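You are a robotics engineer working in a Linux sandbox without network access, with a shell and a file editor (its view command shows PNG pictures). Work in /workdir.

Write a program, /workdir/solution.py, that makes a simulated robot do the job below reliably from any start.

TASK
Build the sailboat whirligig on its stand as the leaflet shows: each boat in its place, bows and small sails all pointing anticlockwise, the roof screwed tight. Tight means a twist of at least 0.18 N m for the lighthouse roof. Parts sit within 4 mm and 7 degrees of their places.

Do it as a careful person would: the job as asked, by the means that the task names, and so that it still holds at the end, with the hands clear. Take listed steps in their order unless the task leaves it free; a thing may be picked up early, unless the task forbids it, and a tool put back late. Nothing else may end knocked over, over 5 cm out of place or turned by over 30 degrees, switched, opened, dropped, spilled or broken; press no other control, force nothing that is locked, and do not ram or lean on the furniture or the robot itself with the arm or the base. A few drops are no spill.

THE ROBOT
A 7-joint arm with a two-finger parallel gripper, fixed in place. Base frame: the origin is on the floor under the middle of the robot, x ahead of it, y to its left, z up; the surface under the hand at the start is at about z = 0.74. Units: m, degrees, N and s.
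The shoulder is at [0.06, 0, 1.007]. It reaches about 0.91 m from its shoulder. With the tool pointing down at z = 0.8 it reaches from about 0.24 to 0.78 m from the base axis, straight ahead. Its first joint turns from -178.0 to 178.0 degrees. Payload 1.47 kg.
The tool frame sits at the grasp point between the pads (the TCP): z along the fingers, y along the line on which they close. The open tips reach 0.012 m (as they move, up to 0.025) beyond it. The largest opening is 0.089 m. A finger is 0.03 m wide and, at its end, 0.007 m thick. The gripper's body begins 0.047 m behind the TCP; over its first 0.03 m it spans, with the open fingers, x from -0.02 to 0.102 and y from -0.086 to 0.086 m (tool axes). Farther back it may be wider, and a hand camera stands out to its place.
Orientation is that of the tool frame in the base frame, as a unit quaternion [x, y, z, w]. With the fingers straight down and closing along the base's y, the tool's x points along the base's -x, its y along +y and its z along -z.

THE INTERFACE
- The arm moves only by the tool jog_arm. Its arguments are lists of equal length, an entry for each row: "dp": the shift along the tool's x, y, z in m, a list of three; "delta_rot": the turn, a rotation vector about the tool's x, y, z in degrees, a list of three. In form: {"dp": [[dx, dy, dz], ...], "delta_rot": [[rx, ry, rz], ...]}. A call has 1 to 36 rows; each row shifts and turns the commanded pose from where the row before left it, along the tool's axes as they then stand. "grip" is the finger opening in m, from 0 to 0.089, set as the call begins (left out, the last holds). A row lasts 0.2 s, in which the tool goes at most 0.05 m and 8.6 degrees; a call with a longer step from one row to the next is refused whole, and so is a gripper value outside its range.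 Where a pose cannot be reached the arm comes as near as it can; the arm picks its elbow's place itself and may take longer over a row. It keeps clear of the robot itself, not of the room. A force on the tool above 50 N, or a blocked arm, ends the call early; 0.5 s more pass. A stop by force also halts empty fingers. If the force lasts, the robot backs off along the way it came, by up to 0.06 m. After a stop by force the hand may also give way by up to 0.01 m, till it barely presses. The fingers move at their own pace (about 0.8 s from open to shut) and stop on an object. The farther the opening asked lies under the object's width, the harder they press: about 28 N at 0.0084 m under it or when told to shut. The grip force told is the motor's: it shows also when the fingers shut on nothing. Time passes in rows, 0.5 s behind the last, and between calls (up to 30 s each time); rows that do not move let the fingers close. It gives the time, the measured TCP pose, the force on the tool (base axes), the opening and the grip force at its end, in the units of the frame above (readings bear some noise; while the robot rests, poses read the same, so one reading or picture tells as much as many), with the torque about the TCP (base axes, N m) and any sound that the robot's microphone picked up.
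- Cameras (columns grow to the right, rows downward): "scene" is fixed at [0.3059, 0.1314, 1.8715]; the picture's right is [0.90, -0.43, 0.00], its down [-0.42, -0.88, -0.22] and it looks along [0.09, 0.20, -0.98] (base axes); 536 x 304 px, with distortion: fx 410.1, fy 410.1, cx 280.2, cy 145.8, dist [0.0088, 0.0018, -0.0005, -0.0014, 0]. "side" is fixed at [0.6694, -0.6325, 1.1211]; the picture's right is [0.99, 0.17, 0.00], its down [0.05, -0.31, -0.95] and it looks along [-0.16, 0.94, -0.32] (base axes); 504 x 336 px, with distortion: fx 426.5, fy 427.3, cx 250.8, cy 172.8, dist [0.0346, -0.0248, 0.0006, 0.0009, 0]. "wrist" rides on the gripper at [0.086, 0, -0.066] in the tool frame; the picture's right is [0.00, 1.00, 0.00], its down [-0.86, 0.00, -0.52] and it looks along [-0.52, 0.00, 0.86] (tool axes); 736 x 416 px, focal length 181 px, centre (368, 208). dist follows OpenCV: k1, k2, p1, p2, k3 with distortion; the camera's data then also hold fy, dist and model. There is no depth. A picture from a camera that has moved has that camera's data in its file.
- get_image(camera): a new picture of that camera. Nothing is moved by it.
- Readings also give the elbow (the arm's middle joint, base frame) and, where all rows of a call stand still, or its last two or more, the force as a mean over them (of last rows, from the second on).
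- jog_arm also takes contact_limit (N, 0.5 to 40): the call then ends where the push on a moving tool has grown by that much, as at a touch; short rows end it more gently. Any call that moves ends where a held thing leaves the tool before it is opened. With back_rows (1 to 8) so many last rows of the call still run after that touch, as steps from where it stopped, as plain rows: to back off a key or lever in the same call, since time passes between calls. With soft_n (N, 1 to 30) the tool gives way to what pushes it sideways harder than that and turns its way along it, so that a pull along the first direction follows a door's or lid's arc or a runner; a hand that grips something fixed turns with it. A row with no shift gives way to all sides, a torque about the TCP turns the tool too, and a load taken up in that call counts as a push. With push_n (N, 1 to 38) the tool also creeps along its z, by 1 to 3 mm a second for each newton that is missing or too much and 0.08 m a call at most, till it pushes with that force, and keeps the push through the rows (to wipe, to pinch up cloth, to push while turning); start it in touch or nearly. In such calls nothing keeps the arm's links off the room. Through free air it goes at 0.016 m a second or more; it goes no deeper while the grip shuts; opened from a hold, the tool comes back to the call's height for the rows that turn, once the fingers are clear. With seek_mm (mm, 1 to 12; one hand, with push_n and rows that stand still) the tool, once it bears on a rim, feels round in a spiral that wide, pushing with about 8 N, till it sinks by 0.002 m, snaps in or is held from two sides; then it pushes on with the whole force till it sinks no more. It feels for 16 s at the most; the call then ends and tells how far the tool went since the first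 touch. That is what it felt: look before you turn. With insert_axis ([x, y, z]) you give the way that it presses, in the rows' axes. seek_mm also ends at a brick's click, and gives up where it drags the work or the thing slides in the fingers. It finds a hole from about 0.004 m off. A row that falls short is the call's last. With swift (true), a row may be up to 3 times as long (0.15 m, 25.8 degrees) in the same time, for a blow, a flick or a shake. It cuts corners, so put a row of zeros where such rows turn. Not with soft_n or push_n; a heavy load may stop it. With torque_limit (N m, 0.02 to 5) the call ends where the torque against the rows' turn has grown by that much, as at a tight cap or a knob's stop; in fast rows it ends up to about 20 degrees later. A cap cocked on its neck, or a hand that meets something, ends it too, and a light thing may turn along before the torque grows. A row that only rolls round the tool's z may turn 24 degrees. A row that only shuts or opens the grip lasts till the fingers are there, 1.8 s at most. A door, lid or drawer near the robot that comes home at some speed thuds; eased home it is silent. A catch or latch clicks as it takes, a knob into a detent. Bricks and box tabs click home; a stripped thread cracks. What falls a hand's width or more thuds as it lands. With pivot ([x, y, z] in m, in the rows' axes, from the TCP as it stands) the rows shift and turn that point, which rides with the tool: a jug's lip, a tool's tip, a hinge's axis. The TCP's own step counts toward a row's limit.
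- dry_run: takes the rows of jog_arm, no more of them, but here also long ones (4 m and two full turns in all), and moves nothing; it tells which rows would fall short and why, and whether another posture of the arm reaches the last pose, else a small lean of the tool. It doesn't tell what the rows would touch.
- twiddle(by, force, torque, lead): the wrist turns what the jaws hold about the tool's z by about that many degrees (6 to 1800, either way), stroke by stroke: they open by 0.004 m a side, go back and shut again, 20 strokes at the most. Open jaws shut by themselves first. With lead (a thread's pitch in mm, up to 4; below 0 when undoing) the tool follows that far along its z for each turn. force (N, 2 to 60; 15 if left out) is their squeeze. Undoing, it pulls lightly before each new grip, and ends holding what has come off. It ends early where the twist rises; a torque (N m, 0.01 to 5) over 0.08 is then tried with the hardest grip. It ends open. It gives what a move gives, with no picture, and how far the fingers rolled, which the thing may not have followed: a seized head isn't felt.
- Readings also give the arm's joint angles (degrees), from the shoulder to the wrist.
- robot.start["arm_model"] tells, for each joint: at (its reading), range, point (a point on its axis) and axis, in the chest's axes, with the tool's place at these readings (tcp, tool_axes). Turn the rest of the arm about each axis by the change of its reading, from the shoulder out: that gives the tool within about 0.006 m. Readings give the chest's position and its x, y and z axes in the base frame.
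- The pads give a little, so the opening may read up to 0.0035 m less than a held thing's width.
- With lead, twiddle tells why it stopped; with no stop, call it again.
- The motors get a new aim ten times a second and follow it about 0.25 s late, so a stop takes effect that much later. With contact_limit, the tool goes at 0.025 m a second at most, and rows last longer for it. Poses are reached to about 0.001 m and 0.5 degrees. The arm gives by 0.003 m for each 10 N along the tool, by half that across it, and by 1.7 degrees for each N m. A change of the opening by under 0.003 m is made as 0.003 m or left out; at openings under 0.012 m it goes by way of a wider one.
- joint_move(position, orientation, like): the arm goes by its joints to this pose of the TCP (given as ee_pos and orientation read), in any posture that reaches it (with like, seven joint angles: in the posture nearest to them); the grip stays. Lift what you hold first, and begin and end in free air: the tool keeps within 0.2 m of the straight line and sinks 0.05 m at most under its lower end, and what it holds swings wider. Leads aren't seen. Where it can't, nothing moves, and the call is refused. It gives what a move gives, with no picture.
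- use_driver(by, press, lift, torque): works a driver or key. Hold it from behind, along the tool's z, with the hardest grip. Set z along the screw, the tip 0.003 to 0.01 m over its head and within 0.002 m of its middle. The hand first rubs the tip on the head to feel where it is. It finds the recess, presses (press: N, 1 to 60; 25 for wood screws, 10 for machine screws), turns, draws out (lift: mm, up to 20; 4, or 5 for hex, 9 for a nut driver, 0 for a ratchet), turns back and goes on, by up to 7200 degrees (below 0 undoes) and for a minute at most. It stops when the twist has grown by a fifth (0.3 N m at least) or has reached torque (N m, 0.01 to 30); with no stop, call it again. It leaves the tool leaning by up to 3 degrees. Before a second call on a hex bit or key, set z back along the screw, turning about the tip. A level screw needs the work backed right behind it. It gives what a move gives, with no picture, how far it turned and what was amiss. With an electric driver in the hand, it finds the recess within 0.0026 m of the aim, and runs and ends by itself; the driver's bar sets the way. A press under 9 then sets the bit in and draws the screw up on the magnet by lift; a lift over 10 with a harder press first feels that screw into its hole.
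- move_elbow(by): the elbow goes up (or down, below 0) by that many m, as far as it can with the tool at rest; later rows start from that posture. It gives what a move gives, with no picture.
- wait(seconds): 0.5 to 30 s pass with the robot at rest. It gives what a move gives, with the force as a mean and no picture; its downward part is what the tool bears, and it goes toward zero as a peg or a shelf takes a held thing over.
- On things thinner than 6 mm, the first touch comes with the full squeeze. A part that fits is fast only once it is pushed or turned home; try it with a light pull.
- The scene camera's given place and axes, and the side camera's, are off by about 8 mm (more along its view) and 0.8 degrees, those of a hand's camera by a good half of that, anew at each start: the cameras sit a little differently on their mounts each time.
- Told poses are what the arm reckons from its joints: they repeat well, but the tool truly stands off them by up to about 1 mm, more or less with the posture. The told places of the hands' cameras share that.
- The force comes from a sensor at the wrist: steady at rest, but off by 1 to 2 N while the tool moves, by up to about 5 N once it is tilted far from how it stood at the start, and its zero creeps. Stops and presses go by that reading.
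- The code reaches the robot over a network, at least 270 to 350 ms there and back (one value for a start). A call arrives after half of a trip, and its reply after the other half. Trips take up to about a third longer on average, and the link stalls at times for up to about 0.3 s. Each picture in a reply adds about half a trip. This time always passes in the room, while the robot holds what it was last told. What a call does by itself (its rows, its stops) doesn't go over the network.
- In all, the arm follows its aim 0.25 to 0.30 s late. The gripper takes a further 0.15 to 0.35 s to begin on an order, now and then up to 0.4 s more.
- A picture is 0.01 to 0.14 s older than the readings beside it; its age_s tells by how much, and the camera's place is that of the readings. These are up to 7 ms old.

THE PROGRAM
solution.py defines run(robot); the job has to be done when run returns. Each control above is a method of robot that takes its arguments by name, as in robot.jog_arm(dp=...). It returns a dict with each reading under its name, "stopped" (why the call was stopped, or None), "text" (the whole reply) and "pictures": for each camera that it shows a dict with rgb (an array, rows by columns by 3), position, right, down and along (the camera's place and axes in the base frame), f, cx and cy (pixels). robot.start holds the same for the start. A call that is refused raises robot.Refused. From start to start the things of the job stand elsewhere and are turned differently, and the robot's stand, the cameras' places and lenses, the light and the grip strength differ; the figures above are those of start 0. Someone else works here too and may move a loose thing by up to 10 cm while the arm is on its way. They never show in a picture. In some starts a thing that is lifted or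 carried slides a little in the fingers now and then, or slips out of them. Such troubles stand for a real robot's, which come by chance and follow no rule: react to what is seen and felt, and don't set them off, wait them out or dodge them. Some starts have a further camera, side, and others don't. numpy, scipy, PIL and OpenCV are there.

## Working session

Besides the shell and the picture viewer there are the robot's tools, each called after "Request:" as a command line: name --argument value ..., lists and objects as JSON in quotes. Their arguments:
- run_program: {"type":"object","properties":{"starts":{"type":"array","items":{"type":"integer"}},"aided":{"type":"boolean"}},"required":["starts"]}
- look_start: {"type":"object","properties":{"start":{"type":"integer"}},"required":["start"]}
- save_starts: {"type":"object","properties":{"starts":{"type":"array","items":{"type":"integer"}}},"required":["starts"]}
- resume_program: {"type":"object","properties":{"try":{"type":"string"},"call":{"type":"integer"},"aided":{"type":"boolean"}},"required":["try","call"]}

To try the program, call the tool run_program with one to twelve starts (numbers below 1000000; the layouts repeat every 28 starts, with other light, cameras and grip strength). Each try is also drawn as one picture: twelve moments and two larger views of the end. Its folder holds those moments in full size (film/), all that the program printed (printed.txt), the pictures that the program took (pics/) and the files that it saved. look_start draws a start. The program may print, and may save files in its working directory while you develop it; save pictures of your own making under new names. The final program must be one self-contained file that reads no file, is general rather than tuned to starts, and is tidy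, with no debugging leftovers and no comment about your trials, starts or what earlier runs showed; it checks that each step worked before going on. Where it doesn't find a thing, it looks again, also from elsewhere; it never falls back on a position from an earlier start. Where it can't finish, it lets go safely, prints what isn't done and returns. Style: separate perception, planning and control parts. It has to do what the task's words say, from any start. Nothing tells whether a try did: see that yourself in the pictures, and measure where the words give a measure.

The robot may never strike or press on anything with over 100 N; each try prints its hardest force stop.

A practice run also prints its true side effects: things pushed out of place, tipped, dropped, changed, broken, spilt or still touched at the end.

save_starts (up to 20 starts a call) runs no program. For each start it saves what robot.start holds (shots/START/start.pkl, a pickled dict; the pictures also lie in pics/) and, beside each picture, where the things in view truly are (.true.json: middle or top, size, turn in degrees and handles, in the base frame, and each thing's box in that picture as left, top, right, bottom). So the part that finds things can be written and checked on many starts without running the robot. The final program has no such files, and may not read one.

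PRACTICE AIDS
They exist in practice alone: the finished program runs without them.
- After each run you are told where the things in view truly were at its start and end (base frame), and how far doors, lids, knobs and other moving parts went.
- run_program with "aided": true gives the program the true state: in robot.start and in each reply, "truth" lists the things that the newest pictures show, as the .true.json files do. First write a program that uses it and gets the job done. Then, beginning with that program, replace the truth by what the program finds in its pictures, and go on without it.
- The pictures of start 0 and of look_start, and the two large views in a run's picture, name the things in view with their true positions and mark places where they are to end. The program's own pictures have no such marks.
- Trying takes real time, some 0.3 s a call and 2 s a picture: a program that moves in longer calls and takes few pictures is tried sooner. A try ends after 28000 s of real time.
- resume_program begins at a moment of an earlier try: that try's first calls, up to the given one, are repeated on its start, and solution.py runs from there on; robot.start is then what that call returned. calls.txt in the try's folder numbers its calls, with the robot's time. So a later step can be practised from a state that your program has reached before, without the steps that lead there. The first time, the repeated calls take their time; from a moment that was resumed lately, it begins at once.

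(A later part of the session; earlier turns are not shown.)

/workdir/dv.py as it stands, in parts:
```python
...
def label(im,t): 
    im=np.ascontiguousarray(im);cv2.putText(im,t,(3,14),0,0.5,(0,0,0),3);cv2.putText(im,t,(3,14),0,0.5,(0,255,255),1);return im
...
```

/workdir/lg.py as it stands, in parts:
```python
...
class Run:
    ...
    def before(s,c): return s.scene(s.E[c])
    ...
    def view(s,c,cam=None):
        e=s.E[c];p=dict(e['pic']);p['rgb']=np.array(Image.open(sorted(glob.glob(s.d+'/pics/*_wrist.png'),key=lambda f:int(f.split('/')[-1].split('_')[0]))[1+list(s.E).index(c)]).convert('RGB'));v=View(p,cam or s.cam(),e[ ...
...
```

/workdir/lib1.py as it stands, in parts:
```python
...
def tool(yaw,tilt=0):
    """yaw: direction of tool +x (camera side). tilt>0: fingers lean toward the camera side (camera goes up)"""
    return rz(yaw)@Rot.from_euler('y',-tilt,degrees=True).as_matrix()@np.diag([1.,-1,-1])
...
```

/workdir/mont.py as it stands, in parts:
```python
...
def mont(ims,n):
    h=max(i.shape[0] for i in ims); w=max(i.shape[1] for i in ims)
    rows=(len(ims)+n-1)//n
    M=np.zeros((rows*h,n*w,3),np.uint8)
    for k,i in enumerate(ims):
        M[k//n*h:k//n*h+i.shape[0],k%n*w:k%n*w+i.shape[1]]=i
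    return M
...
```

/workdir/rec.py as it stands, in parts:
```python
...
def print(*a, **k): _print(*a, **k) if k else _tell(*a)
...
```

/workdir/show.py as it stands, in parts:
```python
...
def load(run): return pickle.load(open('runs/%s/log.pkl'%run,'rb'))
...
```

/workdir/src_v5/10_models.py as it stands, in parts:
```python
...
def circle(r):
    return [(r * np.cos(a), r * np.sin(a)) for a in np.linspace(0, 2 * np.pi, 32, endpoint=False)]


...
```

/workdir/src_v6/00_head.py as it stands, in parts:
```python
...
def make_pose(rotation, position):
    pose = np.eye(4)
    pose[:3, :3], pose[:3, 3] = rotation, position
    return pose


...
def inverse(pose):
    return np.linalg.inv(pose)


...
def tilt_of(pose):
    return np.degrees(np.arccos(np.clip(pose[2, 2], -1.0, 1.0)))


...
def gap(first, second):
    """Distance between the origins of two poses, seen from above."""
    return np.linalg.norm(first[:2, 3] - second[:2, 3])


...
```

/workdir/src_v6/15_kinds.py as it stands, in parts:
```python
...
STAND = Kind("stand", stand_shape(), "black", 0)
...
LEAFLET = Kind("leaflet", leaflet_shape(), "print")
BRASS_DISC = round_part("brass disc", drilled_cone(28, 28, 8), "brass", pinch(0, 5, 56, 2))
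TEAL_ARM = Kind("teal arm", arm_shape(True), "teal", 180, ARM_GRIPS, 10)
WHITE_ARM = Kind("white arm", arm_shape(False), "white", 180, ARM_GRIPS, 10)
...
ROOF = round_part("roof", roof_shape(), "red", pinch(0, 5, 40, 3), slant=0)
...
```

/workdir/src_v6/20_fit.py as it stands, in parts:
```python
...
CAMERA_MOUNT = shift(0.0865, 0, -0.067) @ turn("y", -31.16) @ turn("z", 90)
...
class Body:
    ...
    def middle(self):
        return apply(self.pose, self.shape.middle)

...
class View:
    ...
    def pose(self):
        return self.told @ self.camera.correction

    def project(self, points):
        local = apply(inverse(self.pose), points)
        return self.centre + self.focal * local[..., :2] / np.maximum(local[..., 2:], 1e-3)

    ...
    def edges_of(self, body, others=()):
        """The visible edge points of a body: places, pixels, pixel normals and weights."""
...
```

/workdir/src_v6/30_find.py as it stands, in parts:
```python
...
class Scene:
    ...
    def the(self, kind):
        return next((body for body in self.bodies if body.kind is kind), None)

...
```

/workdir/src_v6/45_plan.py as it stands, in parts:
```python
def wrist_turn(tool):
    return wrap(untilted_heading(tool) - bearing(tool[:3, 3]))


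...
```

```bash
cd /workdir; export OMP_NUM_THREADS=1 OPENBLAS_NUM_THREADS=1; python3 build.py rec.py; cat build.py; cat exp/e10.py exp/e9.py exp/e11.py exp/e14.py | cut -c1-220
```

```text
import sys,glob
parts=sorted(glob.glob('/workdir/src/*.py'))
extra=sys.argv[1:]
open('/workdir/solution.py','w').write(''.join(open(f).read() for f in parts+extra))

def _true_of(kind, near):
    T = [t for e in _LOG[-4:] for t in e['truth'] or () if all(w in t['name'].split() for w in kind.name.split())]
    t = min(T[::-1], key=lambda t: round(np.linalg.norm(t['centre'] - near), 1), default=None)
    return t and (t['centre'], t['yaw'], t['tilt'])
def _run(robot):
    b = Builder(robot); b.take_up_posture(); b.get_bearings(); rng = np.random.default_rng(int(b.scene.the(STAND).pose[0, 3] * 1e4))
    S = b.scene
    kinds = [[ROOF, LANTERN][rng.integers(2)], [BLACK_TOWER, WHITE_TOWER][rng.integers(2)], HULLS[rng.integers(2)], HULLS[2 + rng.integers(2)], [TEAL_ARM, WHITE_ARM][rng.integers(2)]]
    for body in [S.the(k) for k in kinds]:
        try:
            if not b.take(body, lambda: b.planner.best_grasp(body, body.kind.grips[:1], lambda g, h: 0.0)): continue
            spot = b.planner.free_spot(b.width, b.arm.tool)
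            b.travel(b.planner.within_reach(shift(z=rng.uniform(0.06, 0.09)) @ spot))
            b.arm.move([b.arm.tool @ turn('x', rng.choice([-1, 1]) * rng.uniform(50, 65)) @ turn('y', rng.uniform(-15, 15))])
            near = apply(b.arm.tool @ body.pose, body.shape.middle)
            b.arm._jog([], pause=5, grip=0.088); b.arm.opening_asked = 0.088; S.forget(body); b.arm.rise(0.05)
            S.clutter = np.vstack([S.clutter] + [near * (1, 1, 0) + (x, y, 0.76) for x in (-.05, 0, .05) for y in (-.05, 0, .05)])
        except Trouble as t:
            _tell('trouble', t); b.withdraw()
    S.clutter = S.clutter[:0]
    for attempt in range(3):
        b.withdraw(); b.survey(b.track_down); _tell('missing', [k.name for k in S.missing()])
        try:
            for kind in kinds:
                body = S.the(kind)
                for n in range(4):
                    if body: _tell(kind.name, body.middle, 'tilt %.0f' % tilt_of(body.pose), _true_of(kind, body.middle))
                    if not body or tilt_of(body.pose) < 5: break
                    body = b.relocate(body)
            break
        except Trouble as t:
            _tell('trouble', t)
    b.withdraw()

def _true_of(b, kind, near):
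    T = [t for t in _LOG[-1]['truth'] if all(w in t['name'].split() for w in kind.name.split())]
    return min(T, key=lambda t: np.linalg.norm(t['centre'] - near), default=None)
def _run(robot):
    b = Builder(robot); b.get_bearings(); rng = np.random.default_rng(int(b.scene.the(STAND).pose[0, 3] * 1e4))
    S = b.scene; dropped = []
    todo = S.spare_sails() + [S.the(k) for k in (ROOF, LANTERN, BLACK_TOWER, WHITE_TOWER, GALLERY, *HULLS, TEAL_ARM, WHITE_ARM)]
    for n, body in enumerate(todo):
        try:
            if not b.take(body, lambda: b.planner.best_grasp(body, body.kind.grips[:1], lambda g, h: 0.0)): continue
            if n < 3:
                b.arm.move([shift(*rng.normal(0, 0.006 * n, 2), rng.uniform(-0.04, 0.02)) @ b.arm.tool])
            else:
                spot = b.planner.free_spot(b.width, b.arm.tool)
                b.travel(b.planner.within_reach(shift(z=rng.uniform(0.08, 0.12)) @ spot))
                b.arm.move([b.arm.tool @ turn('x', rng.choice([-1, 1]) * rng.uniform(35, 55)) @ turn('y', rng.uniform(-15, 15))])
            near = apply(b.arm.tool @ body.pose, body.shape.middle)
            b.arm._jog([], pause=5, grip=0.088); S.forget(body); b.arm.rise(0.05)
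            b.look_from(upright(*near[:2], 1.0, bearing(near)) @ FINGERS_DOWN); t = _true_of(b, body.kind, near * (1, 1, 0) + (0, 0, 0.75))
            _tell('dropped', body.kind.name, t and (t['centre'], t['yaw'], t['tilt']))
            if t:
                p = np.array(t['centre']); b.look_round(p + np.r_[rng.normal(0, 0.008, 2), 0], p[2] + 0.11)
                S.clutter = np.vstack([S.clutter, p + [(0, 0, 0), (.03, 0, 0), (-.03, 0, 0), (0, .03, 0), (0, -.03, 0)] * np.array((1, 1, 0))]) if n >= 3 else S.clutter
        except Trouble as t:
            _tell('trouble', t); b.arm._jog([], pause=5, grip=0.088); S.forget(body); b.arm.rise(0.05)
    for pose in SURVEY_ROUNDS[0]: b.look_from(pose)

_lu = Builder.line_up; _DROPPED = set(); _RNG = []
def _line_up(self, joint):
    if not _RNG: _RNG.append(np.random.default_rng(int(self.scene.the(STAND).pose[0, 3] * 1e5)))
    rng = _RNG[0]; body = self.scene.held
    if joint.base is not RACK and joint not in _DROPPED:
        _DROPPED.add(joint)
        if rng.random() < (0.75 if body.kind is SAIL else 0.15 if body.kind in (BRASS_DISC, GALLERY) else 0.45):
            tool = self.planner.placing(self.scene.seats(joint), joint.depth, inverse(body.pose), self.width, self.planner.obstacles())[1]
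            route = self.planner.route(self.arm.tool, self.planner.viewpoint(shift(z=joint.depth) @ tool, self.arm.opening, 0.035), self.arm.opening)
            n = rng.integers(0, 9); self.arm.move(route[:n])
            self.arm._jog([route[min(n + 1, len(route) - 1)]], step=0.02, pause=3, grip=min(self.width + 0.012, 0.088)); self.arm.opening_asked = self.arm.opening
            raise Trouble('INJECTED %s at %s' % (body.kind.name, self.arm.tool[:3, 3].round(2)))
    return _lu(self, joint)
Builder.line_up = _line_up
def _run(robot):
    b = _restore(robot)
    try: b.assemble(); b.withdraw()
    except Trouble as t:
        _tell('Trouble', t); b.withdraw(); b.build()
    _tell('open', b.open_steps())
```

Request:
run_program --starts '[1010,1003]' --aided true

```text
start 1010: the program ran to its end; ended at 1446 s after 495 calls; force stops 0; side effects: none; picture: runs/042_start1010/film.png
truly, at the start (base frame, m): whirligig stand middle [0.594, -0.017, 0.834], turned 18.0 degrees; brass bearing disc middle [0.514, -0.618, 0.744], turned 89.0 degrees; teal cross arm middle [0.52, 0.098, 0.756], turned 0.0 degrees; white cross arm middle [0.529, 0.151, 0.756], turned 0.0 degrees; red boat hull middle [0.386, -0.256, 0.752], turned 91.0 degrees; wooden sail middle [0.424, 0.272, 0.81], turned -78.0 degrees; blue boat hull middle [0.409, -0.598, 0.752], turned 49.0 degrees; wooden sail middle [0.493, 0.286, 0.81], turned -78.0 degrees; orange boat hull middle [0.449, -0.46, 0.752], turned -158.0 degrees; wooden sail middle [0.561, 0.301, 0.81], turned -78.0 degrees; green boat hull middle [0.592, -0.326, 0.752], turned 122.0 degrees; wooden sail middle [0.629, 0.316, 0.81], turned -78.0 degrees; white tower piece middle [0.609, -0.483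, 0.762], turned -53.0 degrees; black tower piece middle [0.759, -0.304, 0.757], turned 56.0 degrees; gallery disc middle [0.54, -0.165, 0.744], turned -169.0 degrees; lantern bead middle [0.318, -0.359, 0.751], turned 27.0 degrees
truly, at the end (base frame, m): whirligig stand middle [0.593, -0.017, 0.834], turned 18.0 degrees; brass bearing disc middle [0.593, -0.017, 0.784], turned 126.0 degrees; teal cross arm middle [0.593, -0.017, 0.804], turned 23.0 degrees; white cross arm middle [0.593, -0.017, 0.804], turned -66.0 degrees; red boat hull middle [0.7, 0.042, 0.813], turned 113.0 degrees; wooden sail middle [0.699, 0.045, 0.875], turned 112.0 degrees; blue boat hull middle [0.534, 0.091, 0.813], turned -157.0 degrees; wooden sail middle [0.532, 0.089, 0.875], turned -157.0 degrees; orange boat hull middle [0.485, -0.076, 0.813], turned -67.0 degrees; wooden sail middle [0.656, -0.123, 0.875], turned 23.0 degrees; green boat hull middle [0.653, -0.124, 0.813], turned 24.0 degrees; wooden sail middle [0.486, -0.079, 0.875], turned -67.0 degrees; white tower piece middle [0.594, -0.017, 0.828], turned -19.0 degrees; black tower piece middle [0.593, -0.017, 0.868], turned 139.0 degrees; gallery disc middle [0.593, -0.017, 0.89], turned -161.0 degrees; lantern bead middle [0.594, -0.017, 0.906], turned 80.0 degrees
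 220 Trouble: the roof is seen at another place each time.
 268  held True [-3.6  0.5  1.8] [-0.2 -0.8 -0. ] free [-0.2 -0.   0.1] [-0. -0. -0.] 0.76 [  4   5 -10 109   1  66   1]

start 1003: the program ran to its end; ended at 3190 s after 1418 calls; force stops 0; side effects: none; picture: runs/042_start1003/film.png
truly, at the start (base frame, m): whirligig stand middle [0.511, 0.471, 0.834], turned -149.0 degrees; brass bearing disc middle [0.303, 0.532, 0.744], turned -81.0 degrees; teal cross arm middle [0.229, 0.404, 0.756], turned 111.0 degrees; white cross arm middle [0.107, 0.62, 0.756], turned -130.0 degrees; red boat hull middle [0.371, 0.17, 0.752], turned -85.0 degrees; wooden sail middle [-0.052, 0.596, 0.81], turned -40.0 degrees; blue boat hull middle [0.491, 0.093, 0.752], turned 32.0 degrees; wooden sail middle [-0.006, 0.649, 0.81], turned -40.0 degrees; orange boat hull middle [0.633, 0.137, 0.752], turned 140.0 degrees; wooden sail middle [0.039, 0.702, 0.81], turned -40.0 degrees; green boat hull middle [0.565, 0.279, 0.752], turned -147.0 degrees; wooden sail middle [0.085, 0.756, 0.81], turned -40.0 degrees; white tower piece middle [0.659, 0.365, 0.762], turned 39.0 degrees; black tower piece middle [0.483, 0.208, 0.757], turned -82.0 degrees; gallery disc middle [0.582, 0.036, 0.744], turned -173.0 degrees; lantern bead middle [0.507, -0.035, 0.751], turned -56.0 degrees
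truly, at the end (base frame, m): whirligig stand middle [0.511, 0.471, 0.834], turned -149.0 degrees; brass bearing disc middle [0.511, 0.471, 0.784], turned -98.0 degrees; teal cross arm middle [0.511, 0.47, 0.804], turned 46.0 degrees; white cross arm middle [0.511, 0.471, 0.804], turned -44.0 degrees; red boat hull middle [0.377, 0.183, 0.752], turned -66.0 degrees; wooden sail middle [-0.052, 0.596, 0.81], turned -40.0 degrees; blue boat hull middle [0.491, 0.093, 0.752], turned 32.0 degrees; wooden sail middle [-0.006, 0.649, 0.81], turned -40.0 degrees; orange boat hull middle [0.633, 0.137, 0.752], turned 140.0 degrees; wooden sail middle [0.039, 0.702, 0.81], turned -40.0 degrees; green boat hull middle [0.265, 0.565, 0.752], turned -65.0 degrees; wooden sail middle [0.085, 0.756, 0.81], turned -40.0 degrees; white tower piece middle [0.511, 0.471, 0.828], turned 75.0 degrees; black tower piece middle [0.512, 0.472, 0.868], turned -66.0 degrees; gallery disc middle [0.511, 0.472, 0.89], turned -125.0 degrees; lantern bead middle [0.512, 0.472, 0.906], turned -10.0 degrees
 101 Trouble: the stand isn't where it was.
 163 Trouble: the stand isn't where it was.
 255  held True [ 0.2 -0.1  1.6] [-0.  0. -0.] free [-0.1  0.   0.1] [-0.   0.2  0. ] 0.90 [ 30  32  20  69 -11  80   3]
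 422 Trouble: the red hull can't be brought to its place.
 521 Trouble: the red hull can't be brought to its place.
 620 Trouble: the red hull can't be brought to its place.
 719 Trouble: the red hull can't be brought to its place.
 818 Trouble: the red hull can't be brought to its place.
 917 Trouble: the red hull can't be brought to its place.
1016 Trouble: the red hull can't be brought to its place.
1115 Trouble: the red hull can't be brought to its place.
1169 STOP jog_arm stopped in row 6: the held thing left the tool; the commanded pose is now the measured one
1169 Trouble: stopped in row 6: the held thing left the tool; the commanded pose is now the measured one.
1276 Trouble: the red hull can't be brought to its place.
1375 Trouble: the red hull can't be brought to its place.
1413 STOP jog_arm stopped in row 5: the held thing left the tool; the commanded pose is now the measured one
1413 Trouble: stopped in row 5: the held thing left the tool; the commanded pose is now the measured one.
1418 Not done: red hull on the teal arm.
1418 Not done: blue hull on the white arm.
1418 Not done: orange hull on the teal arm.
1418 Not done: green hull on the white arm.
1418 Not done: sail on the red hull.
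1418 Not done: sail on the blue hull.
1418 Not done: sail on the orange hull.
1418 Not done: sail on the green hull.
```

```bash
cd /workdir; ls runs | tail -4; awk '$1>=60 && $1<=170' runs/042_start1003/trace.txt | cut -c1-200 | head -40; echo ......; awk '$1>=335 && $1<=425' runs/042_start1003/trace.txt | cut -c1-200 | head -80
```

```text
041_start1009
041_start1010
042_start1003
042_start1010
  60  199.6  sight green hull True [-0.9  0.2 -0. ] [ 0.   0.  -0.1] 0.93 0.95
  63  205.3  sight green hull True [-0.5  0.1 -0. ] [ 0.   0.  -0.1] 0.88 0.93
  65  208.1  seize green hull True off [ 0.3 -0.8 -1.1] [-0.4  0.1  0.5] bias [ 0.2 -0.1  0. ] [-0.2 -0.2 -0. ] w 0.0358 tilt 0 [31 37 -3 99  3 44 -7]
  69  223.8  let go [-0.6  0.4  0.1] [-0.   0.1  0. ] F [0.0, -0.3, 0.1]
  71  226.9 set down
  74  230.8  sight teal arm True [-0.4  1.1  0. ] [0. 0. 0.] 0.91 0.95
  77  236.4  sight teal arm True [-0.2 -0.2  0. ] [ 0.  0. -0.] 0.91 0.98
  79  239.1  seize teal arm True off [-0.3  0.5  0.2] [-0.1 -0.3 -0.4] bias [-0.3 -0.1  0.2] [-0.1  0.8 -0. ] w 0.0282 tilt 0 [ 48  16  19 136 -10  29 -36]
  82  247.7    true held teal cross arm [-0.1 -0.3 -0. ] 0
  82  247.7  sight stand True [-0.2  0.1  0. ] [0. 0. 0.] 0.90 0.80
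  82  247.7  closely stand [-0.1  0.   0. ] [0. 0. 0.] 0.89
  82  247.7  held True [ 0.  -0.1  0. ] [0. 0. 0.] free [-1.  -0.2  1. ] [-0.3  0.3  0. ] 0.68 [38 31  6 73 -3 76 -2]
  86  262.9  down taps 2 [55.7 -2.1] F [0.0, -0.5, -0.9]
  86  262.9  let go [-0.3  0.6 72.9] F [0.0, -0.5, -0.9]
  90  268.9  sight stand True [-0.2 -0.   0. ] [ 0.   0.  -0.2] 0.85 0.78
  90  268.9  mounted teal arm -1.6 yaw 46.0
  93  278.8  sight white arm True [2.8 1.6 0. ] [0.  0.  0.3] 0.93 0.93
  96  284.3  sight white arm True [-0.3  0.1  0. ] [ 0.  0. -0.] 0.97 0.94
  98  287.1  seize white arm True off [-0.4 -0.4  0.1] [ 0.4 -0.2  0.2] bias [ 0.2 -0.2 -0.2] [ 0.3 -0.1 -0. ] w 0.0282 tilt 0 [ 74  44  15  88 -14  49  43]
 101  295.9    true held white cross arm [ 0.4 -0.5  3.6] 0
 101  295.9  sight stand True [1.5 0.7 0. ] [ 0.   0.  -0.8] 0.28 0.76
 101  295.9  closely stand None
 101  295.9 Trouble: the stand isn't where it was.
 102  298.2   . wait None [ 34  50  24  43 -18  89 -86] 0.0282 [0.5483, 0.4674, 0.9791]
 106  308.3   . joint_move None [ 49 -10   1 101   0  89   0] 0.0282 [0.3302, 0.322, 1.1294]
 109  318.6  let go [0.1 0.6 3.4] F [-0.1, -0.5, 1.1]
 111  321.7 set down
 112  323.5   . wait None [ 56   4   9 143  -1  32 -44] 0.0384 [0.2288, 0.3635, 0.8024]
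 116  333.0   . joint_move None [ 69 -10   1 101   0  89   0] 0.0384 [0.2035, 0.3946, 1.1306]
 138  385.1   . move_elbow None [  1  23 -26  80  13  55  -7] 0.088 [0.701, -0.2212, 1.0809]
 141  391.4   . move_elbow None [-34  22 -14  80   7  54  -4] 0.088 [0.5408, -0.4804, 1.0793]
 142  391.4  mounted sail 0.1 yaw 45.6
 142  391.4  mounted sail -0.2 yaw 45.6
 142  391.4  mounted sail -0.3 yaw 45.6
 142  391.4  mounted sail -0.6 yaw 45.6
 146  421.6  sight white arm True [51.3 38.4  0. ] [ 0.   0.  -0.3] 0.77 0.83
 149  426.8   . move_elbow None [ 24  13  37 130 -12  40 -40] 0.0461 [0.2829, 0.4009, 0.8268]
 150  426.8  sight white arm True [-5.8 15.3 -0. ] [ 0.   0.  -0.1] 0.77 0.94
 153  431.9   . move_elbow None [ 26  15  37 127 -14  42 -37] 0.0461 [0.2758, 0.4169, 0.8269]
 154  431.9  sight white arm True [ 0.2 -0.4  0. ] [0. 0. 0.] 0.71 0.91
......
 335  868.2   . twiddle None [ 36  40  16  65 -10  76   5] 0.0582 [0.5114, 0.4709, 0.9476]
 338  901.1   . twiddle None [ 37  39  15  66 -10  76   5] 0.0582 [0.5107, 0.4709, 0.9463]
 341  933.9   . twiddle None [ 37  40  15  65 -10  76   5] 0.0582 [0.5114, 0.4711, 0.9456]
 344  967.8   . twiddle None [37 40 15 65 -9 76  4] 0.0582 [0.5112, 0.4706, 0.9443]
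 347  985.2   . twiddle the twist at the wrist rose to the torque asked for [39 40 11 65 -7 76 24] 0.0582 [0.5117, 0.4711, 0.9447]
 352  991.9  sight stand True [-0.3 -0.3  0. ] [0.  0.  0.1] 0.90 0.76
 352  991.9  mounted roof -4.1 yaw 46.3
 355  998.8  sight red hull True [-0.9  0.8  0. ] [0.  0.  0.2] 0.83 0.95
 358 1004.4  sight red hull True [-0.2 -0.5  0. ] [0. 0. 0.] 0.85 0.93
 360 1006.8  seize red hull True off [-0.7  0.8 -0.5] [-0.   0.1 -0.1] bias [ 0.7 -0.2 -0.2] [ 0.3 -0.4  0. ] w 0.0358 tilt 0 [ 18   3  12 152  -2  25 -64]
 364 1016.5  let go [ 0.5 -0.5  0.2] [ 0.1  0.  -0. ] F [-0.3, -0.4, 0.6]
 366 1019.6 set down
 369 1023.2  sight red hull True [ 0.7 -0.2  0. ] [ 0.   0.  -0.1] 0.84 0.95
 372 1028.8  sight red hull True [-0.3 -0.1  0. ] [0. 0. 0.] 0.88 0.93
 374 1031.5  seize red hull True off [-0.4 -0.3 -0.4] [ 0.1 -0.  -0. ] bias [ 0.4 -0.2 -0.3] [ 0.2 -0.3  0. ] w 0.0358 tilt 0 [ 18   4  13 150  -2  25 -57]
 378 1041.2  let go [0.5 0.1 0.1] [-0.  0.  0.] F [-0.3, -0.5, 0.1]
 380 1044.2 set down
 383 1047.5  sight red hull True [-0.4 -0.3  0. ] [ 0.   0.  -0.1] 0.82 0.95
 386 1052.9  sight red hull True [-0.1 -0.9  0. ] [0.  0.  0.2] 0.86 0.92
 388 1055.5  seize red hull True off [-0.7  0.4  0.8] [ 0.1 -0.  -0.1] bias [ 0.7 -0.1 -0.2] [ 0.  -0.4 -0. ] w 0.0358 tilt 0 [ 18   4  13 151  -2  26 -57]
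 392 1064.7  let go [0.1 0.1 0. ] [-0.  0.  0.] F [-0.3, -0.6, 0.2]
 394 1067.9 set down
 397 1071.5  sight red hull True [0.2 0.4 0. ] [0.  0.  0.1] 0.82 0.95
 400 1076.8  sight red hull True [-0.3 -0.5  0. ] [ 0.   0.  -0.1] 0.87 0.93
 402 1079.5  seize red hull True off [-0.6  0.1  0.3] [ 0.1 -0.   0.4] bias [ 0.8 -0.  -0.3] [-0.  -0.4 -0. ] w 0.0358 tilt 0 [ 18   4  14 150  -2  26 -57]
 406 1088.8  let go [0.2 0.3 0.1] [-0.  0.  0.] F [-0.4, -0.8, 0.5]
 408 1091.8 set down
 411 1095.5  sight red hull True [ 0.3  1.1 -0. ] [0.  0.  0.4] 0.94 0.95
 414 1100.9  sight red hull True [-0.3 -0.3 -0. ] [ 0.   0.  -0.3] 0.90 0.93
 416 1103.3  seize red hull True off [-0.8 -0.1  0.4] [ 0.  -0.   0.3] bias [ 1.   0.1 -0.7] [-0.3 -0.1 -0. ] w 0.0358 tilt 0 [ 17   4  14 150  -2  26 -57]
 420 1113.0  let go [ 0.6 -0.4 -0. ] [-0. -0. -0.] F [-0.6, -0.7, 1.0]
 422 1116.1 set down
 422 1116.1 Trouble: the red hull can't be brought to its place.
 423 1117.9   . wait None [ 17  -2  15 150   1  32 -60] 0.0461 [0.3715, 0.192, 0.8079]
```

```bash
cd /workdir; awk '$1>=180 && $1<=275' runs/042_start1010/trace.txt | cut -c1-200 | head -60
```

```text
 181  494.8  sight lantern bead True [-0.1  0.3  0. ] [0. 0. 0.] 0.78 0.91
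 183  497.7  seize lantern bead True off [-0.1 -0.3  0.2] [ 0.2 -0.1 -0.2] bias [-1.4  0.4  1.2] [ 0.1  1.8 -0. ] w 0.03 tilt 0 [-48  16  -6 135   3  30   4]
 186  506.2    true held lantern bead [-0.6  1.1 -0.2] 0
 186  506.2  sight stand True [ 0.8 -0.3 -0. ] [ 0.   0.  -0.1] 0.92 0.66
 186  506.2  closely stand [-0.1 -0.1  0. ] [0. 0. 0.] 0.91
 186  506.2  held True [-0.2  0.2  0. ] [0. 0. 0.] free [-0.1 -0.  -0.1] [-0.2 -0.4 -0. ] 0.93 [-19   6  14 108  -2  66   3]
 188  514.8  down taps 1 [-0.2] F [0.7, -0.6, 0.9]
 188  514.8  let go [ 0.3  0.  -0.2] F [0.7, -0.6, 0.9]
 192  520.3  sight stand True [ 0.2  0.  -0. ] [ 0.  0. -0.] 0.93 0.68
 192  520.3  mounted lantern bead -0.9 yaw 22.5
 195  526.5  sight roof True [-0.3 -0.5  0. ] [0. 0. 0.] 0.75 0.99
 198  532.0  sight roof False [0. 0. 0.] [0. 0. 0.] 0.00 0.00
 202  537.9  sight roof True [-0.2 -0.3  0. ] [0. 0. 0.] 0.76 0.99
 205  543.4  sight roof False [0. 0. 0.] [0. 0. 0.] 0.00 0.00
 209  549.2  sight roof True [-0.2  0.2  0. ] [0. 0. 0.] 0.76 0.99
 212  554.9  sight roof False [0. 0. 0.] [0. 0. 0.] 0.00 0.00
 216  561.0  sight roof True [-0.1 -0.3  0. ] [0. 0. 0.] 0.72 0.99
 219  566.6  sight roof False [0. 0. 0.] [0. 0. 0.] 0.00 0.00
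 220  569.0 Trouble: the roof is seen at another place each time.
 221  570.9   . wait None [-28  -4  22 147   3  36  22] 0.058 [0.4337, -0.0399, 0.8256]
 225  579.5   . joint_move None [-10 -10   0 101   0  89   0] 0.058 [0.4734, -0.0727, 1.1302]
 238  608.4   . move_elbow None [ 63  24  29  79 -15  55   8] 0.0879 [0.119, 0.678, 1.081]
 249  634.3  mounted sail -0.1 yaw 23.0
 249  634.3  mounted sail -0.7 yaw 23.0
 249  634.3  mounted sail -0.5 yaw 23.0
 249  634.3  mounted sail -0.8 yaw 23.0
 257  680.0 made out roof lead [ 0.434 -0.04   0.759] 0.91 ('', array([ 0.434, -0.041,  0.759]), 0) true None
 260  709.0  sight roof True [-0.4  0.1  0. ] [0. 0. 0.] 0.80 0.98
 263  714.6  sight roof True [ 2.1 -0.5  0. ] [ 0.  0. -0.] 0.60 0.91
 265  717.2  seize roof True off [ 1.3  0.3 -0.2] [ 0.1  0.1 -0.5] bias [-0.4 -0.1 -0.7] [ 0.2 -3.  -0. ] w 0.0395 tilt 0 [  5   7 -11 148   3  25  -2]
 268  723.4  sight stand True [0.3 0.6 0. ] [ 0.   0.  -0.2] 0.89 0.71
 268  723.4  closely stand [-0.1  0.1  0. ] [0. 0. 0.] 0.89
 268  723.4  held True [-3.6  0.5  1.8] [-0.2 -0.8 -0. ] free [-0.2 -0.   0.1] [-0. -0. -0.] 0.76 [  4   5 -10 109   1  66   1]
 272  733.6  down taps 2 [ 4.2 -1.9] F [0.6, -1.2, 0.3]
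 272  733.6  let go [-2.   0.4 -1.9] F [0.6, -1.2, 0.3]
```

```bash
cd /workdir; export OMP_NUM_THREADS=1 OPENBLAS_NUM_THREADS=1; cat mont.py | head -20; cat > q.py <<'E'
from lg import *
R=Run('042_start1010')
ims=[]
for c in (195,198,260,263):
    v=R.view(c);S=R.before(c)
    im=np.ascontiguousarray(v.rgb[:,:,::-1]).copy()
    r=S.the(ROOF)
    px=v.project(r.skin)
    print(c,r.pose[:3,3],v.tool[:3,3],tilt_of(v.tool),len(v.edges_of(r,S.bodies)[0]),[ (b.kind.name,b.middle.round(3)) for b in S.bodies if gap(b.pose,r.pose)<0.2])
    for b in S.bodies:
        if b.kind in (ROOF,LEAFLET):
            for p in v.edges_of(b)[1]: cv2.circle(im,tuple(np.round(p).astype(int)),1,(255,0,255),-1)
    ims.append(label(im,str(c)))
cv2.imwrite('v/a.png',np.vstack([np.hstack(ims[:2]),np.hstack(ims[2:])]))
print(S.the(LEAFLET).pose)
E
python3 q.py
```

```text
import pickle,numpy as np,cv2,sys
def mont(ims,n):
    h=max(i.shape[0] for i in ims); w=max(i.shape[1] for i in ims)
    rows=(len(ims)+n-1)//n
    M=np.zeros((rows*h,n*w,3),np.uint8)
    for k,i in enumerate(ims):
        M[k//n*h:k//n*h+i.shape[0],k%n*w:k%n*w+i.shape[1]]=i
    return M
if __name__=='__main__':
    for c in ['scene','side','wrist']:
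        for a in range(0,36,12):
            ims=[]
            for k in range(a,a+12):
                s=pickle.load(open('shots/%d/start.pkl'%k,'rb'))
                if c not in s['pictures']: continue
                im=s['pictures'][c]['rgb'][:,:,::-1].copy()
                cv2.putText(im,str(k),(5,20),0,0.7,(0,255,255),2)
                ims.append(im)
            cv2.imwrite('v/m_%s_%d.png'%(c,a),mont(ims,3))
195 [ 0.4343 -0.0398  0.74  ] [ 0.4342 -0.0396  0.8267] 179.82007588816697 57 [('stand', array([ 0.594, -0.017,  0.833])), ('teal arm', array([ 0.594, -0.017,  0.804])), ('white arm', array([ 0.594, -0.017,  0.804])), ('brass disc', array([ 0.594, -0.017,  0.784])), ('gallery disc', array([ 0.594, -0.017,  0.89 ])), ('white tower piece', array([ 0.594, -0.017,  0.828])), ('roof', array([ 0.434, -0.04 ,  0.76 ])), ('lantern bead', array([ 0.594, -0.017,  0.906])), ('black tower piece', array([ 0.594, -0.017,  0.868]))]
198 [ 0.434  -0.0402  0.74  ] [ 0.4352 -0.0392  0.7654] 179.837215716508 0 [('stand', array([ 0.594, -0.017,  0.833])), ('teal arm', array([ 0.594, -0.017,  0.804])), ('white arm', array([ 0.594, -0.017,  0.804])), ('brass disc', array([ 0.594, -0.017,  0.784])), ('gallery disc', array([ 0.594, -0.017,  0.89 ])), ('white tower piece', array([ 0.594, -0.017,  0.828])), ('roof', array([ 0.434, -0.04 ,  0.76 ])), ('lantern bead', array([ 0.594, -0.017,  0.906])), ('black tower piece', array([ 0.594, -0.017,  0.868]))]
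260 [ 0.4344 -0.0409  0.74  ] [ 0.4344 -0.0407  0.8258] 179.87655424067466 77 [('stand', array([ 0.594, -0.017,  0.833])), ('teal arm', array([ 0.594, -0.017,  0.804])), ('white arm', array([ 0.594, -0.017,  0.804])), ('brass disc', array([ 0.594, -0.017,  0.784])), ('gallery disc', array([ 0.594, -0.017,  0.89 ])), ('white tower piece', array([ 0.594, -0.017,  0.828])), ('lantern bead', array([ 0.594, -0.017,  0.906])), ('black tower piece', array([ 0.594, -0.017,  0.868])), ('roof', array([ 0.434, -0.041,  0.76 ]))]
263 [ 0.434  -0.0408  0.74  ] [ 0.4347 -0.041   0.7657] 179.85676305270198 43 [('stand', array([ 0.594, -0.017,  0.833])), ('teal arm', array([ 0.594, -0.017,  0.804])), ('white arm', array([ 0.594, -0.017,  0.804])), ('brass disc', array([ 0.594, -0.017,  0.784])), ('gallery disc', array([ 0.594, -0.017,  0.89 ])), ('white tower piece', array([ 0.594, -0.017,  0.828])), ('lantern bead', array([ 0.594, -0.017,  0.906])), ('black tower piece', array([ 0.594, -0.017,  0.868])), ('roof', array([ 0.434, -0.041,  0.76 ]))]
[[ 0.999   0.0444  0.      0.7023]
 [-0.0444  0.999   0.     -0.0443]
 [ 0.      0.      1.      0.74  ]
 [ 0.      0.      0.      1.    ]]
```

View /workdir/v/a.png

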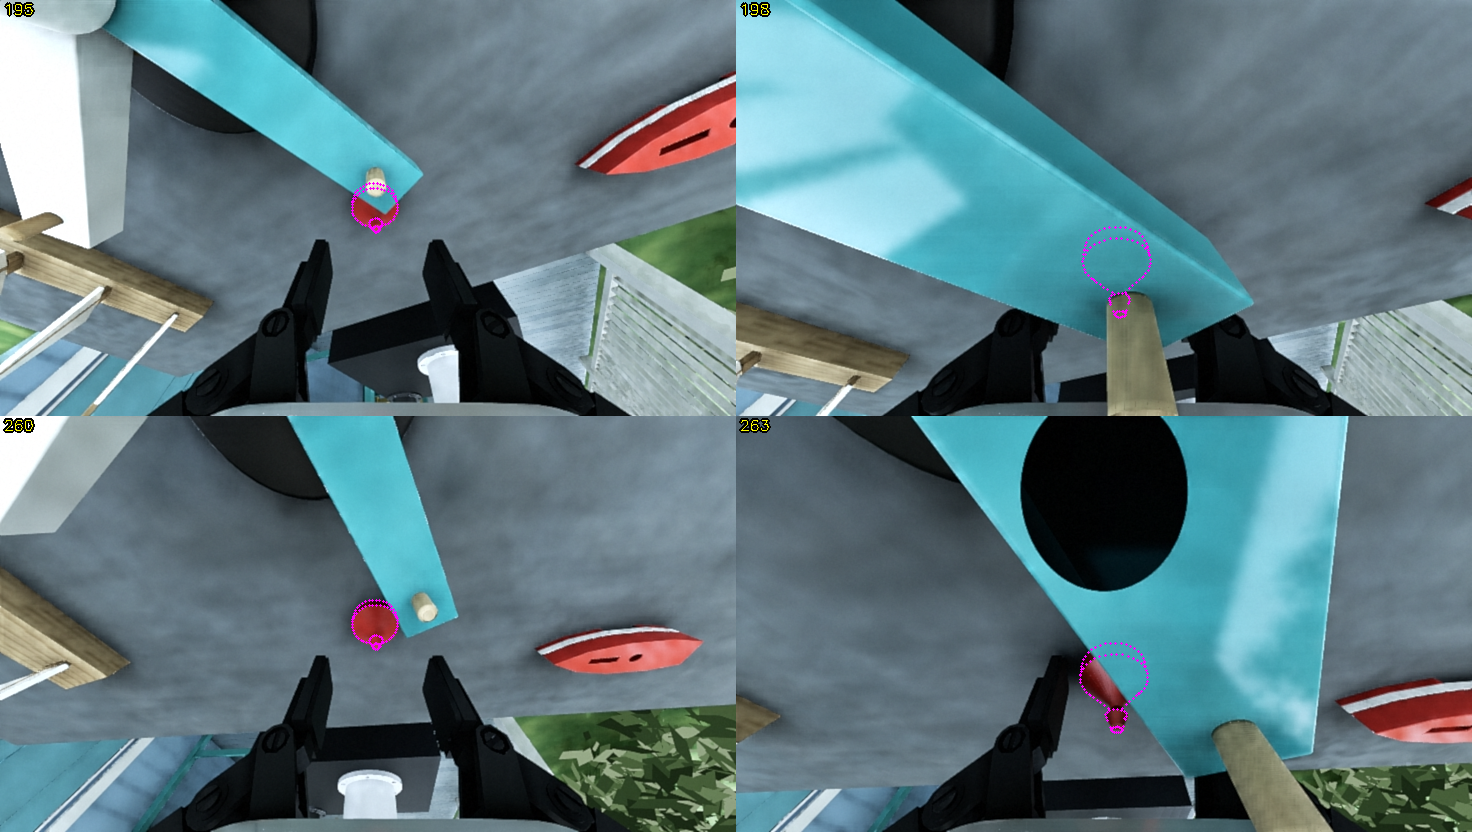

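```bash
cd /workdir; export OMP_NUM_THREADS=1 OPENBLAS_NUM_THREADS=1; grep -n "Trouble: the stand" -B4 runs/042_start1003/trace.txt | cut -c1-170; grep -n "white arm" runs/042_start1003/trace.txt | cut -c1-170 | tail -8; cat > q.py <<'E'
from lg import *
R=Run('042_start1003')
ims=[]
cs=[c for c,e in R.E.items() if 'line_up' in e['stack'] and any(h and n=='white arm' for n,p,h,m in e['bodies'])]
print(cs)
for c in cs[:4]:
    v=R.view(c);S=R.before(c)
    im=np.ascontiguousarray(v.rgb[:,:,::-1]).copy()
    print(c,v.tool[:3,3],tilt_of(v.tool))
    for b in S.bodies:
        if b.kind in (STAND,BRASS_DISC,TEAL_ARM,WHITE_ARM):
            for p in v.edges_of(b,S.bodies)[1]: cv2.circle(im,tuple(np.round(p).astype(int)),1,(255,0,255) if not b.held else (0,255,0),-1)
    ims.append(label(im,str(c)))
cv2.imwrite('v/a.png',mont(ims,2))
E
python3 q.py
```

```text
37-  98  287.1  seize white arm True off [-0.4 -0.4  0.1] [ 0.4 -0.2  0.2] bias [ 0.2 -0.2 -0.2] [ 0.3 -0.1 -0. ] w 0.0282 tilt 0 [ 74  44  15  88 -14  49  43]
38- 101  295.9    true held white cross arm [ 0.4 -0.5  3.6] 0
39- 101  295.9  sight stand True [1.5 0.7 0. ] [ 0.   0.  -0.8] 0.28 0.76
40- 101  295.9  closely stand None
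41: 101  295.9 Trouble: the stand isn't where it was.
--
61- 162  448.4   . move_elbow None [ 37  50  17  42 -13  89 -87] 0.0282 [0.5517, 0.465, 0.9804]
62- 163  448.4    true held white cross arm [-6.9  0.2 -0.5] 0
63- 163  448.4  sight stand True [1.6 0.7 0. ] [ 0.   0.  -0.4] 0.35 0.69
64- 163  448.4  closely stand None
65: 163  448.4 Trouble: the stand isn't where it was.
59: 157  437.4  sight white arm True [-0.2 -0.   0. ] [0. 0. 0.] 0.79 0.95
60: 159  440.1  seize white arm True off [1.2 0.2 0.5] [0.3 0.2 0.1] bias [ 0.6 -0.1 -0.6] [ 0.  -0.2  0. ] w 0.0282 tilt 0 [ 30  23  32 128 -22  34 -31]
78: 208  573.6  sight white arm True [-1.6  0.5  0. ] [0.  0.  0.1] 0.92 0.93
79: 211  579.1  sight white arm True [-0.1 -0.4  0. ] [ 0.  0. -0.] 0.96 0.95
80: 213  581.8  seize white arm True off [-0.6 -0.2 -0. ] [ 0.1 -0.4  0. ] bias [ 0.4 -0.2 -0.5] [ 0.3 -0.3 -0. ] w 0.0282 tilt 0 [ 26  12  36 145 -14  26 -35]
88: 244  638.5  mounted white arm 2.0 yaw 46.1
498:1418 3190.1 Not done: blue hull on the white arm.
500:1418 3190.1 Not done: green hull on the white arm.
[101, 163, 216]
101 [0.5483 0.467  0.9791] 179.68639043949264
163 [0.5518 0.465  0.9805] 179.75743763491423
216 [0.5503 0.4675 0.9803] 179.80403074401943
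```

View /workdir/v/a.png

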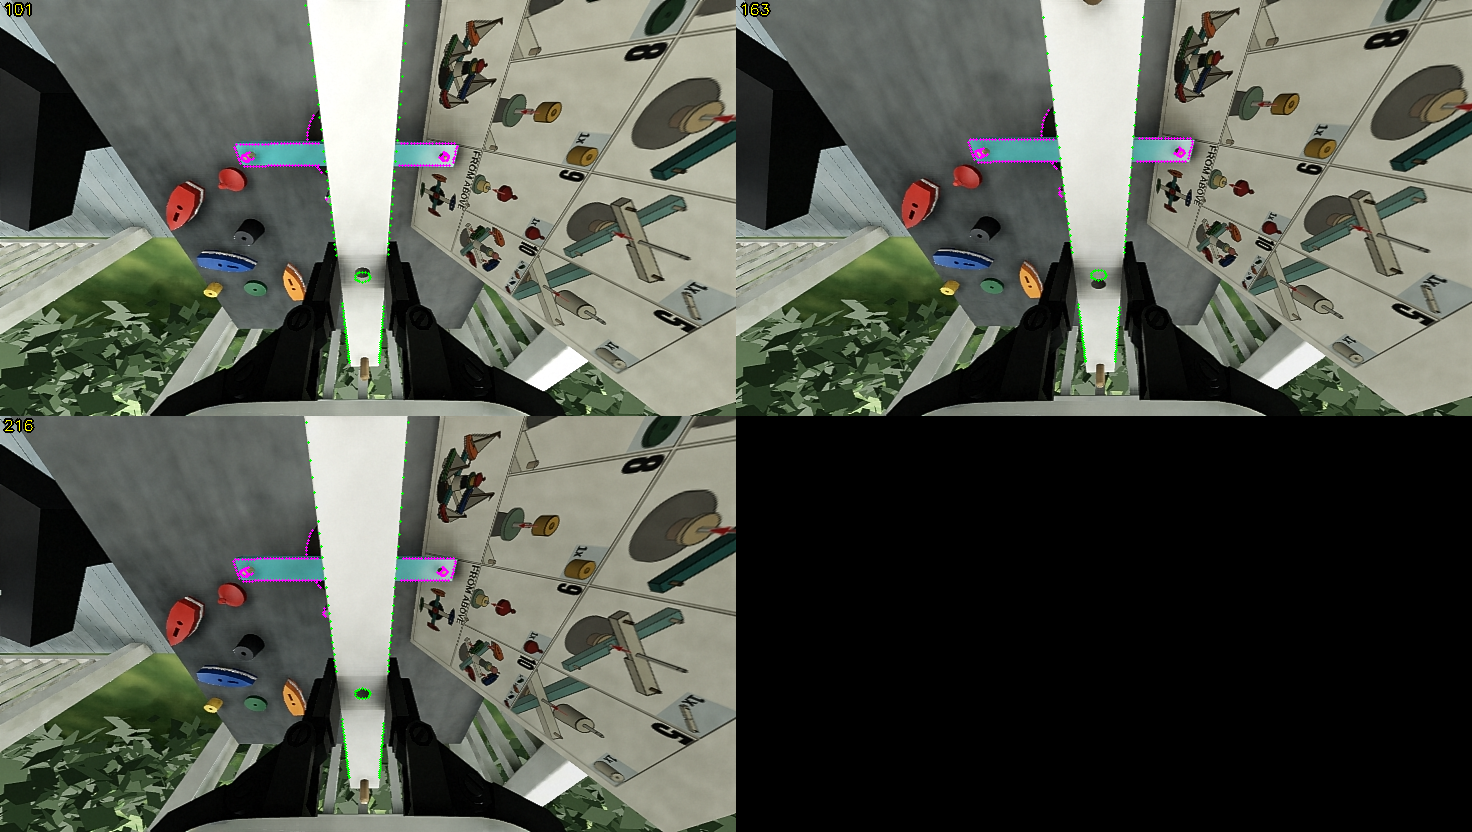

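```bash
cd /workdir; export OMP_NUM_THREADS=1 OPENBLAS_NUM_THREADS=1; cat runs/041_start1003/printed.txt | cut -c1-150; ls runs/041_start1003/pics | head -8; cat runs/041_start1003/pics/$(ls runs/041_start1003/pics | sed -n 9p); echo; cat > q.py <<'E'
from lg import *
d='runs/041_start1003'
calls=[l.split() for l in open(d+'/calls.txt')]
ic=[int(c[0]) for c in calls if c[-1]=='get_image']
js=sorted(glob.glob(d+'/pics/*_wrist.json'),key=lambda f:int(f.split('/')[-1].split('_')[0]))[1:]
print(len(ic),len(js))
out=[]
for c,f in zip(ic,js):
    p=json.load(open(f));axes=np.column_stack([p["right"], p["down"], p["along"]])
    t=make_pose(axes,p['position'])@inverse(CAMERA_MOUNT)
    if t[2,3]<0.84 and c<520: print(c,f.split('/')[-1],t[:3,3].round(3),round(180-tilt_of(t)),round(wrist_turn(t)),t[2,1].round(2))
E
python3 q.py
```

```text
Trouble: stopped in row 6: the held thing left the tool; the commanded pose is now the measured one.
Trouble: stopped in row 7: the held thing left the tool; the commanded pose is now the measured one.
Trouble: the white arm can't be brought to its place.
Trouble: the white arm can't be brought to its place.
Trouble: the white arm can't be brought to its place.
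Trouble: the white arm can't be brought to its place.
Trouble: the white arm can't be brought to its place.
Trouble: stopped in row 5: the held thing left the tool; the commanded pose is now the measured one.
Trouble: the white arm can't be brought to its place.
Trouble: stopped in row 14: the held thing left the tool; the commanded pose is now the measured one.
Trouble: stopped in row 14: the arm was blocked (arm near the robot's body); the commanded pose is now the measured one.
Trouble: stopped in row 21: the arm was blocked (arm near the robot's body); the commanded pose is now the measured one.
Not done: white arm on the stand.
Not done: white tower piece on the stand.
Not done: black tower piece on the stand.
Not done: gallery disc on the stand.
Not done: lantern bead on the stand.
Not done: roof on the stand.
Not done: red hull on the teal arm.
Not done: blue hull on the white arm.
Not done: orange hull on the teal arm.
Not done: green hull on the white arm.
Not done: sail on the red hull.
Not done: sail on the blue hull.
Not done: sail on the orange hull.
Not done: sail on the green hull.
Not done: screwing the roof tight.
000_scene.json
000_scene.png
000_side.json
000_side.png
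000_wrist.json
000_wrist.png
009_wrist.json
009_wrist.png
{"position": [0.5151, -0.1212, 1.1769], "right": [-0.2605, -0.9655, 0.0055], "down": [-0.9599, 0.2596, 0.1057], "along": [-0.1034, 0.0223, -0.9944], "f": 180.6, "cx": 368.0, "cy": 208.0, "age_s": 0.046}
465 465
41 057_wrist.json [0.303 0.531 0.825] 0 -6 -0.0
44 061_wrist.json [0.303 0.53  0.764] 0 -5 0.0
46 063_wrist.json [0.303 0.53  0.765] 0 -5 0.0
59 079_wrist.json [0.229 0.403 0.826] 0 44 0.0
62 082_wrist.json [0.228 0.402 0.768] 1 44 0.0
64 084_wrist.json [0.228 0.402 0.766] 0 44 0.0
77 100_wrist.json [0.107 0.619 0.83 ] 10 -35 -0.0
80 103_wrist.json [0.107 0.619 0.769] 10 -35 0.0
82 106_wrist.json [0.107 0.619 0.769] 10 -35 0.0
141 174_wrist.json [0.082 0.626 0.833] 0 -44 0.0
144 177_wrist.json [0.082 0.625 0.773] 0 -44 0.0
146 179_wrist.json [0.082 0.625 0.773] 0 -44 0.0
209 248_wrist.json [0.073 0.563 0.833] 0 -53 0.01
212 251_wrist.json [0.072 0.563 0.773] 1 -53 0.02
214 253_wrist.json [0.072 0.563 0.773] 1 -53 0.02
237 278_wrist.json [0.143 0.529 0.834] 0 2 0.01
240 281_wrist.json [0.143 0.528 0.773] 1 1 0.01
242 283_wrist.json [0.143 0.528 0.774] 0 1 0.01
265 308_wrist.json [0.135 0.49  0.832] 0 -1 -0.0
268 311_wrist.json [0.135 0.487 0.773] 0 -1 -0.0
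270 313_wrist.json [0.135 0.488 0.773] 0 -1 -0.0
292 336_wrist.json [0.148 0.448 0.833] 1 32 0.01
295 340_wrist.json [0.149 0.448 0.773] 1 32 0.01
297 342_wrist.json [0.148 0.448 0.774] 0 32 0.01
319 365_wrist.json [0.14  0.408 0.833] 0 47 0.01
322 368_wrist.json [0.141 0.407 0.773] 1 47 0.01
324 370_wrist.json [0.141 0.407 0.773] 1 47 0.01
386 436_wrist.json [0.112 0.447 0.833] 0 41 -0.01
389 439_wrist.json [0.113 0.448 0.773] 0 41 -0.01
391 441_wrist.json [0.113 0.448 0.774] 0 41 -0.01
427 479_wrist.json [0.157 0.383 0.833] 1 49 0.0
430 482_wrist.json [0.158 0.384 0.773] 0 49 0.0
432 484_wrist.json [0.158 0.384 0.773] 0 49 0.0
454 507_wrist.json [0.177 0.393 0.833] 0 41 0.0
457 510_wrist.json [0.176 0.394 0.774] 1 41 0.01
459 512_wrist.json [0.176 0.394 0.774] 1 41 0.01
481 535_wrist.json [0.196 0.348 0.833] 0 43 -0.0
484 538_wrist.json [0.196 0.347 0.774] 0 43 -0.0
486 540_wrist.json [0.196 0.347 0.774] 0 43 -0.0
```

```bash
cd /workdir; export OMP_NUM_THREADS=1 OPENBLAS_NUM_THREADS=1; sed -n 210,240p runs/041_start1003/calls.txt | tr '\n' ';'; cat > q.py <<'E'
from lg import *
d='runs/041_start1003/pics/'
ims=[label(cv2.imread(d+'%d_wrist.png'%n),str(n)) for n in (248,253,278,283,308,313)]
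cv2.imwrite('v/a.png',mont(ims,2))
E
python3 q.py
```

```text
210 663.3 s jog_arm;211 666.7 s jog_arm;212 667.0 s get_image;213 669.0 s jog_arm;214 669.3 s get_image;215 671.2 s jog_arm;216 676.5 s jog_arm;217 679.2 s joint_move;218 682.9 s jog_arm;219 685.8 s jog_arm;220 688.2 s jog_arm;221 689.8 s jog_arm;222 691.6 s jog_arm;223 692.9 s jog_arm;224 698.3 s jog_arm;225 702.3 s joint_move;226 705.5 s jog_arm;227 705.9 s get_image;228 710.9 s jog_arm;229 711.2 s get_image;230 716.2 s jog_arm;231 717.6 s move_elbow;232 717.9 s get_image;233 722.9 s jog_arm;234 723.2 s get_image;235 741.7 s jog_arm;236 748.1 s jog_arm;237 748.4 s get_image;238 749.8 s jog_arm;239 753.2 s jog_arm;240 753.5 s get_image;
```

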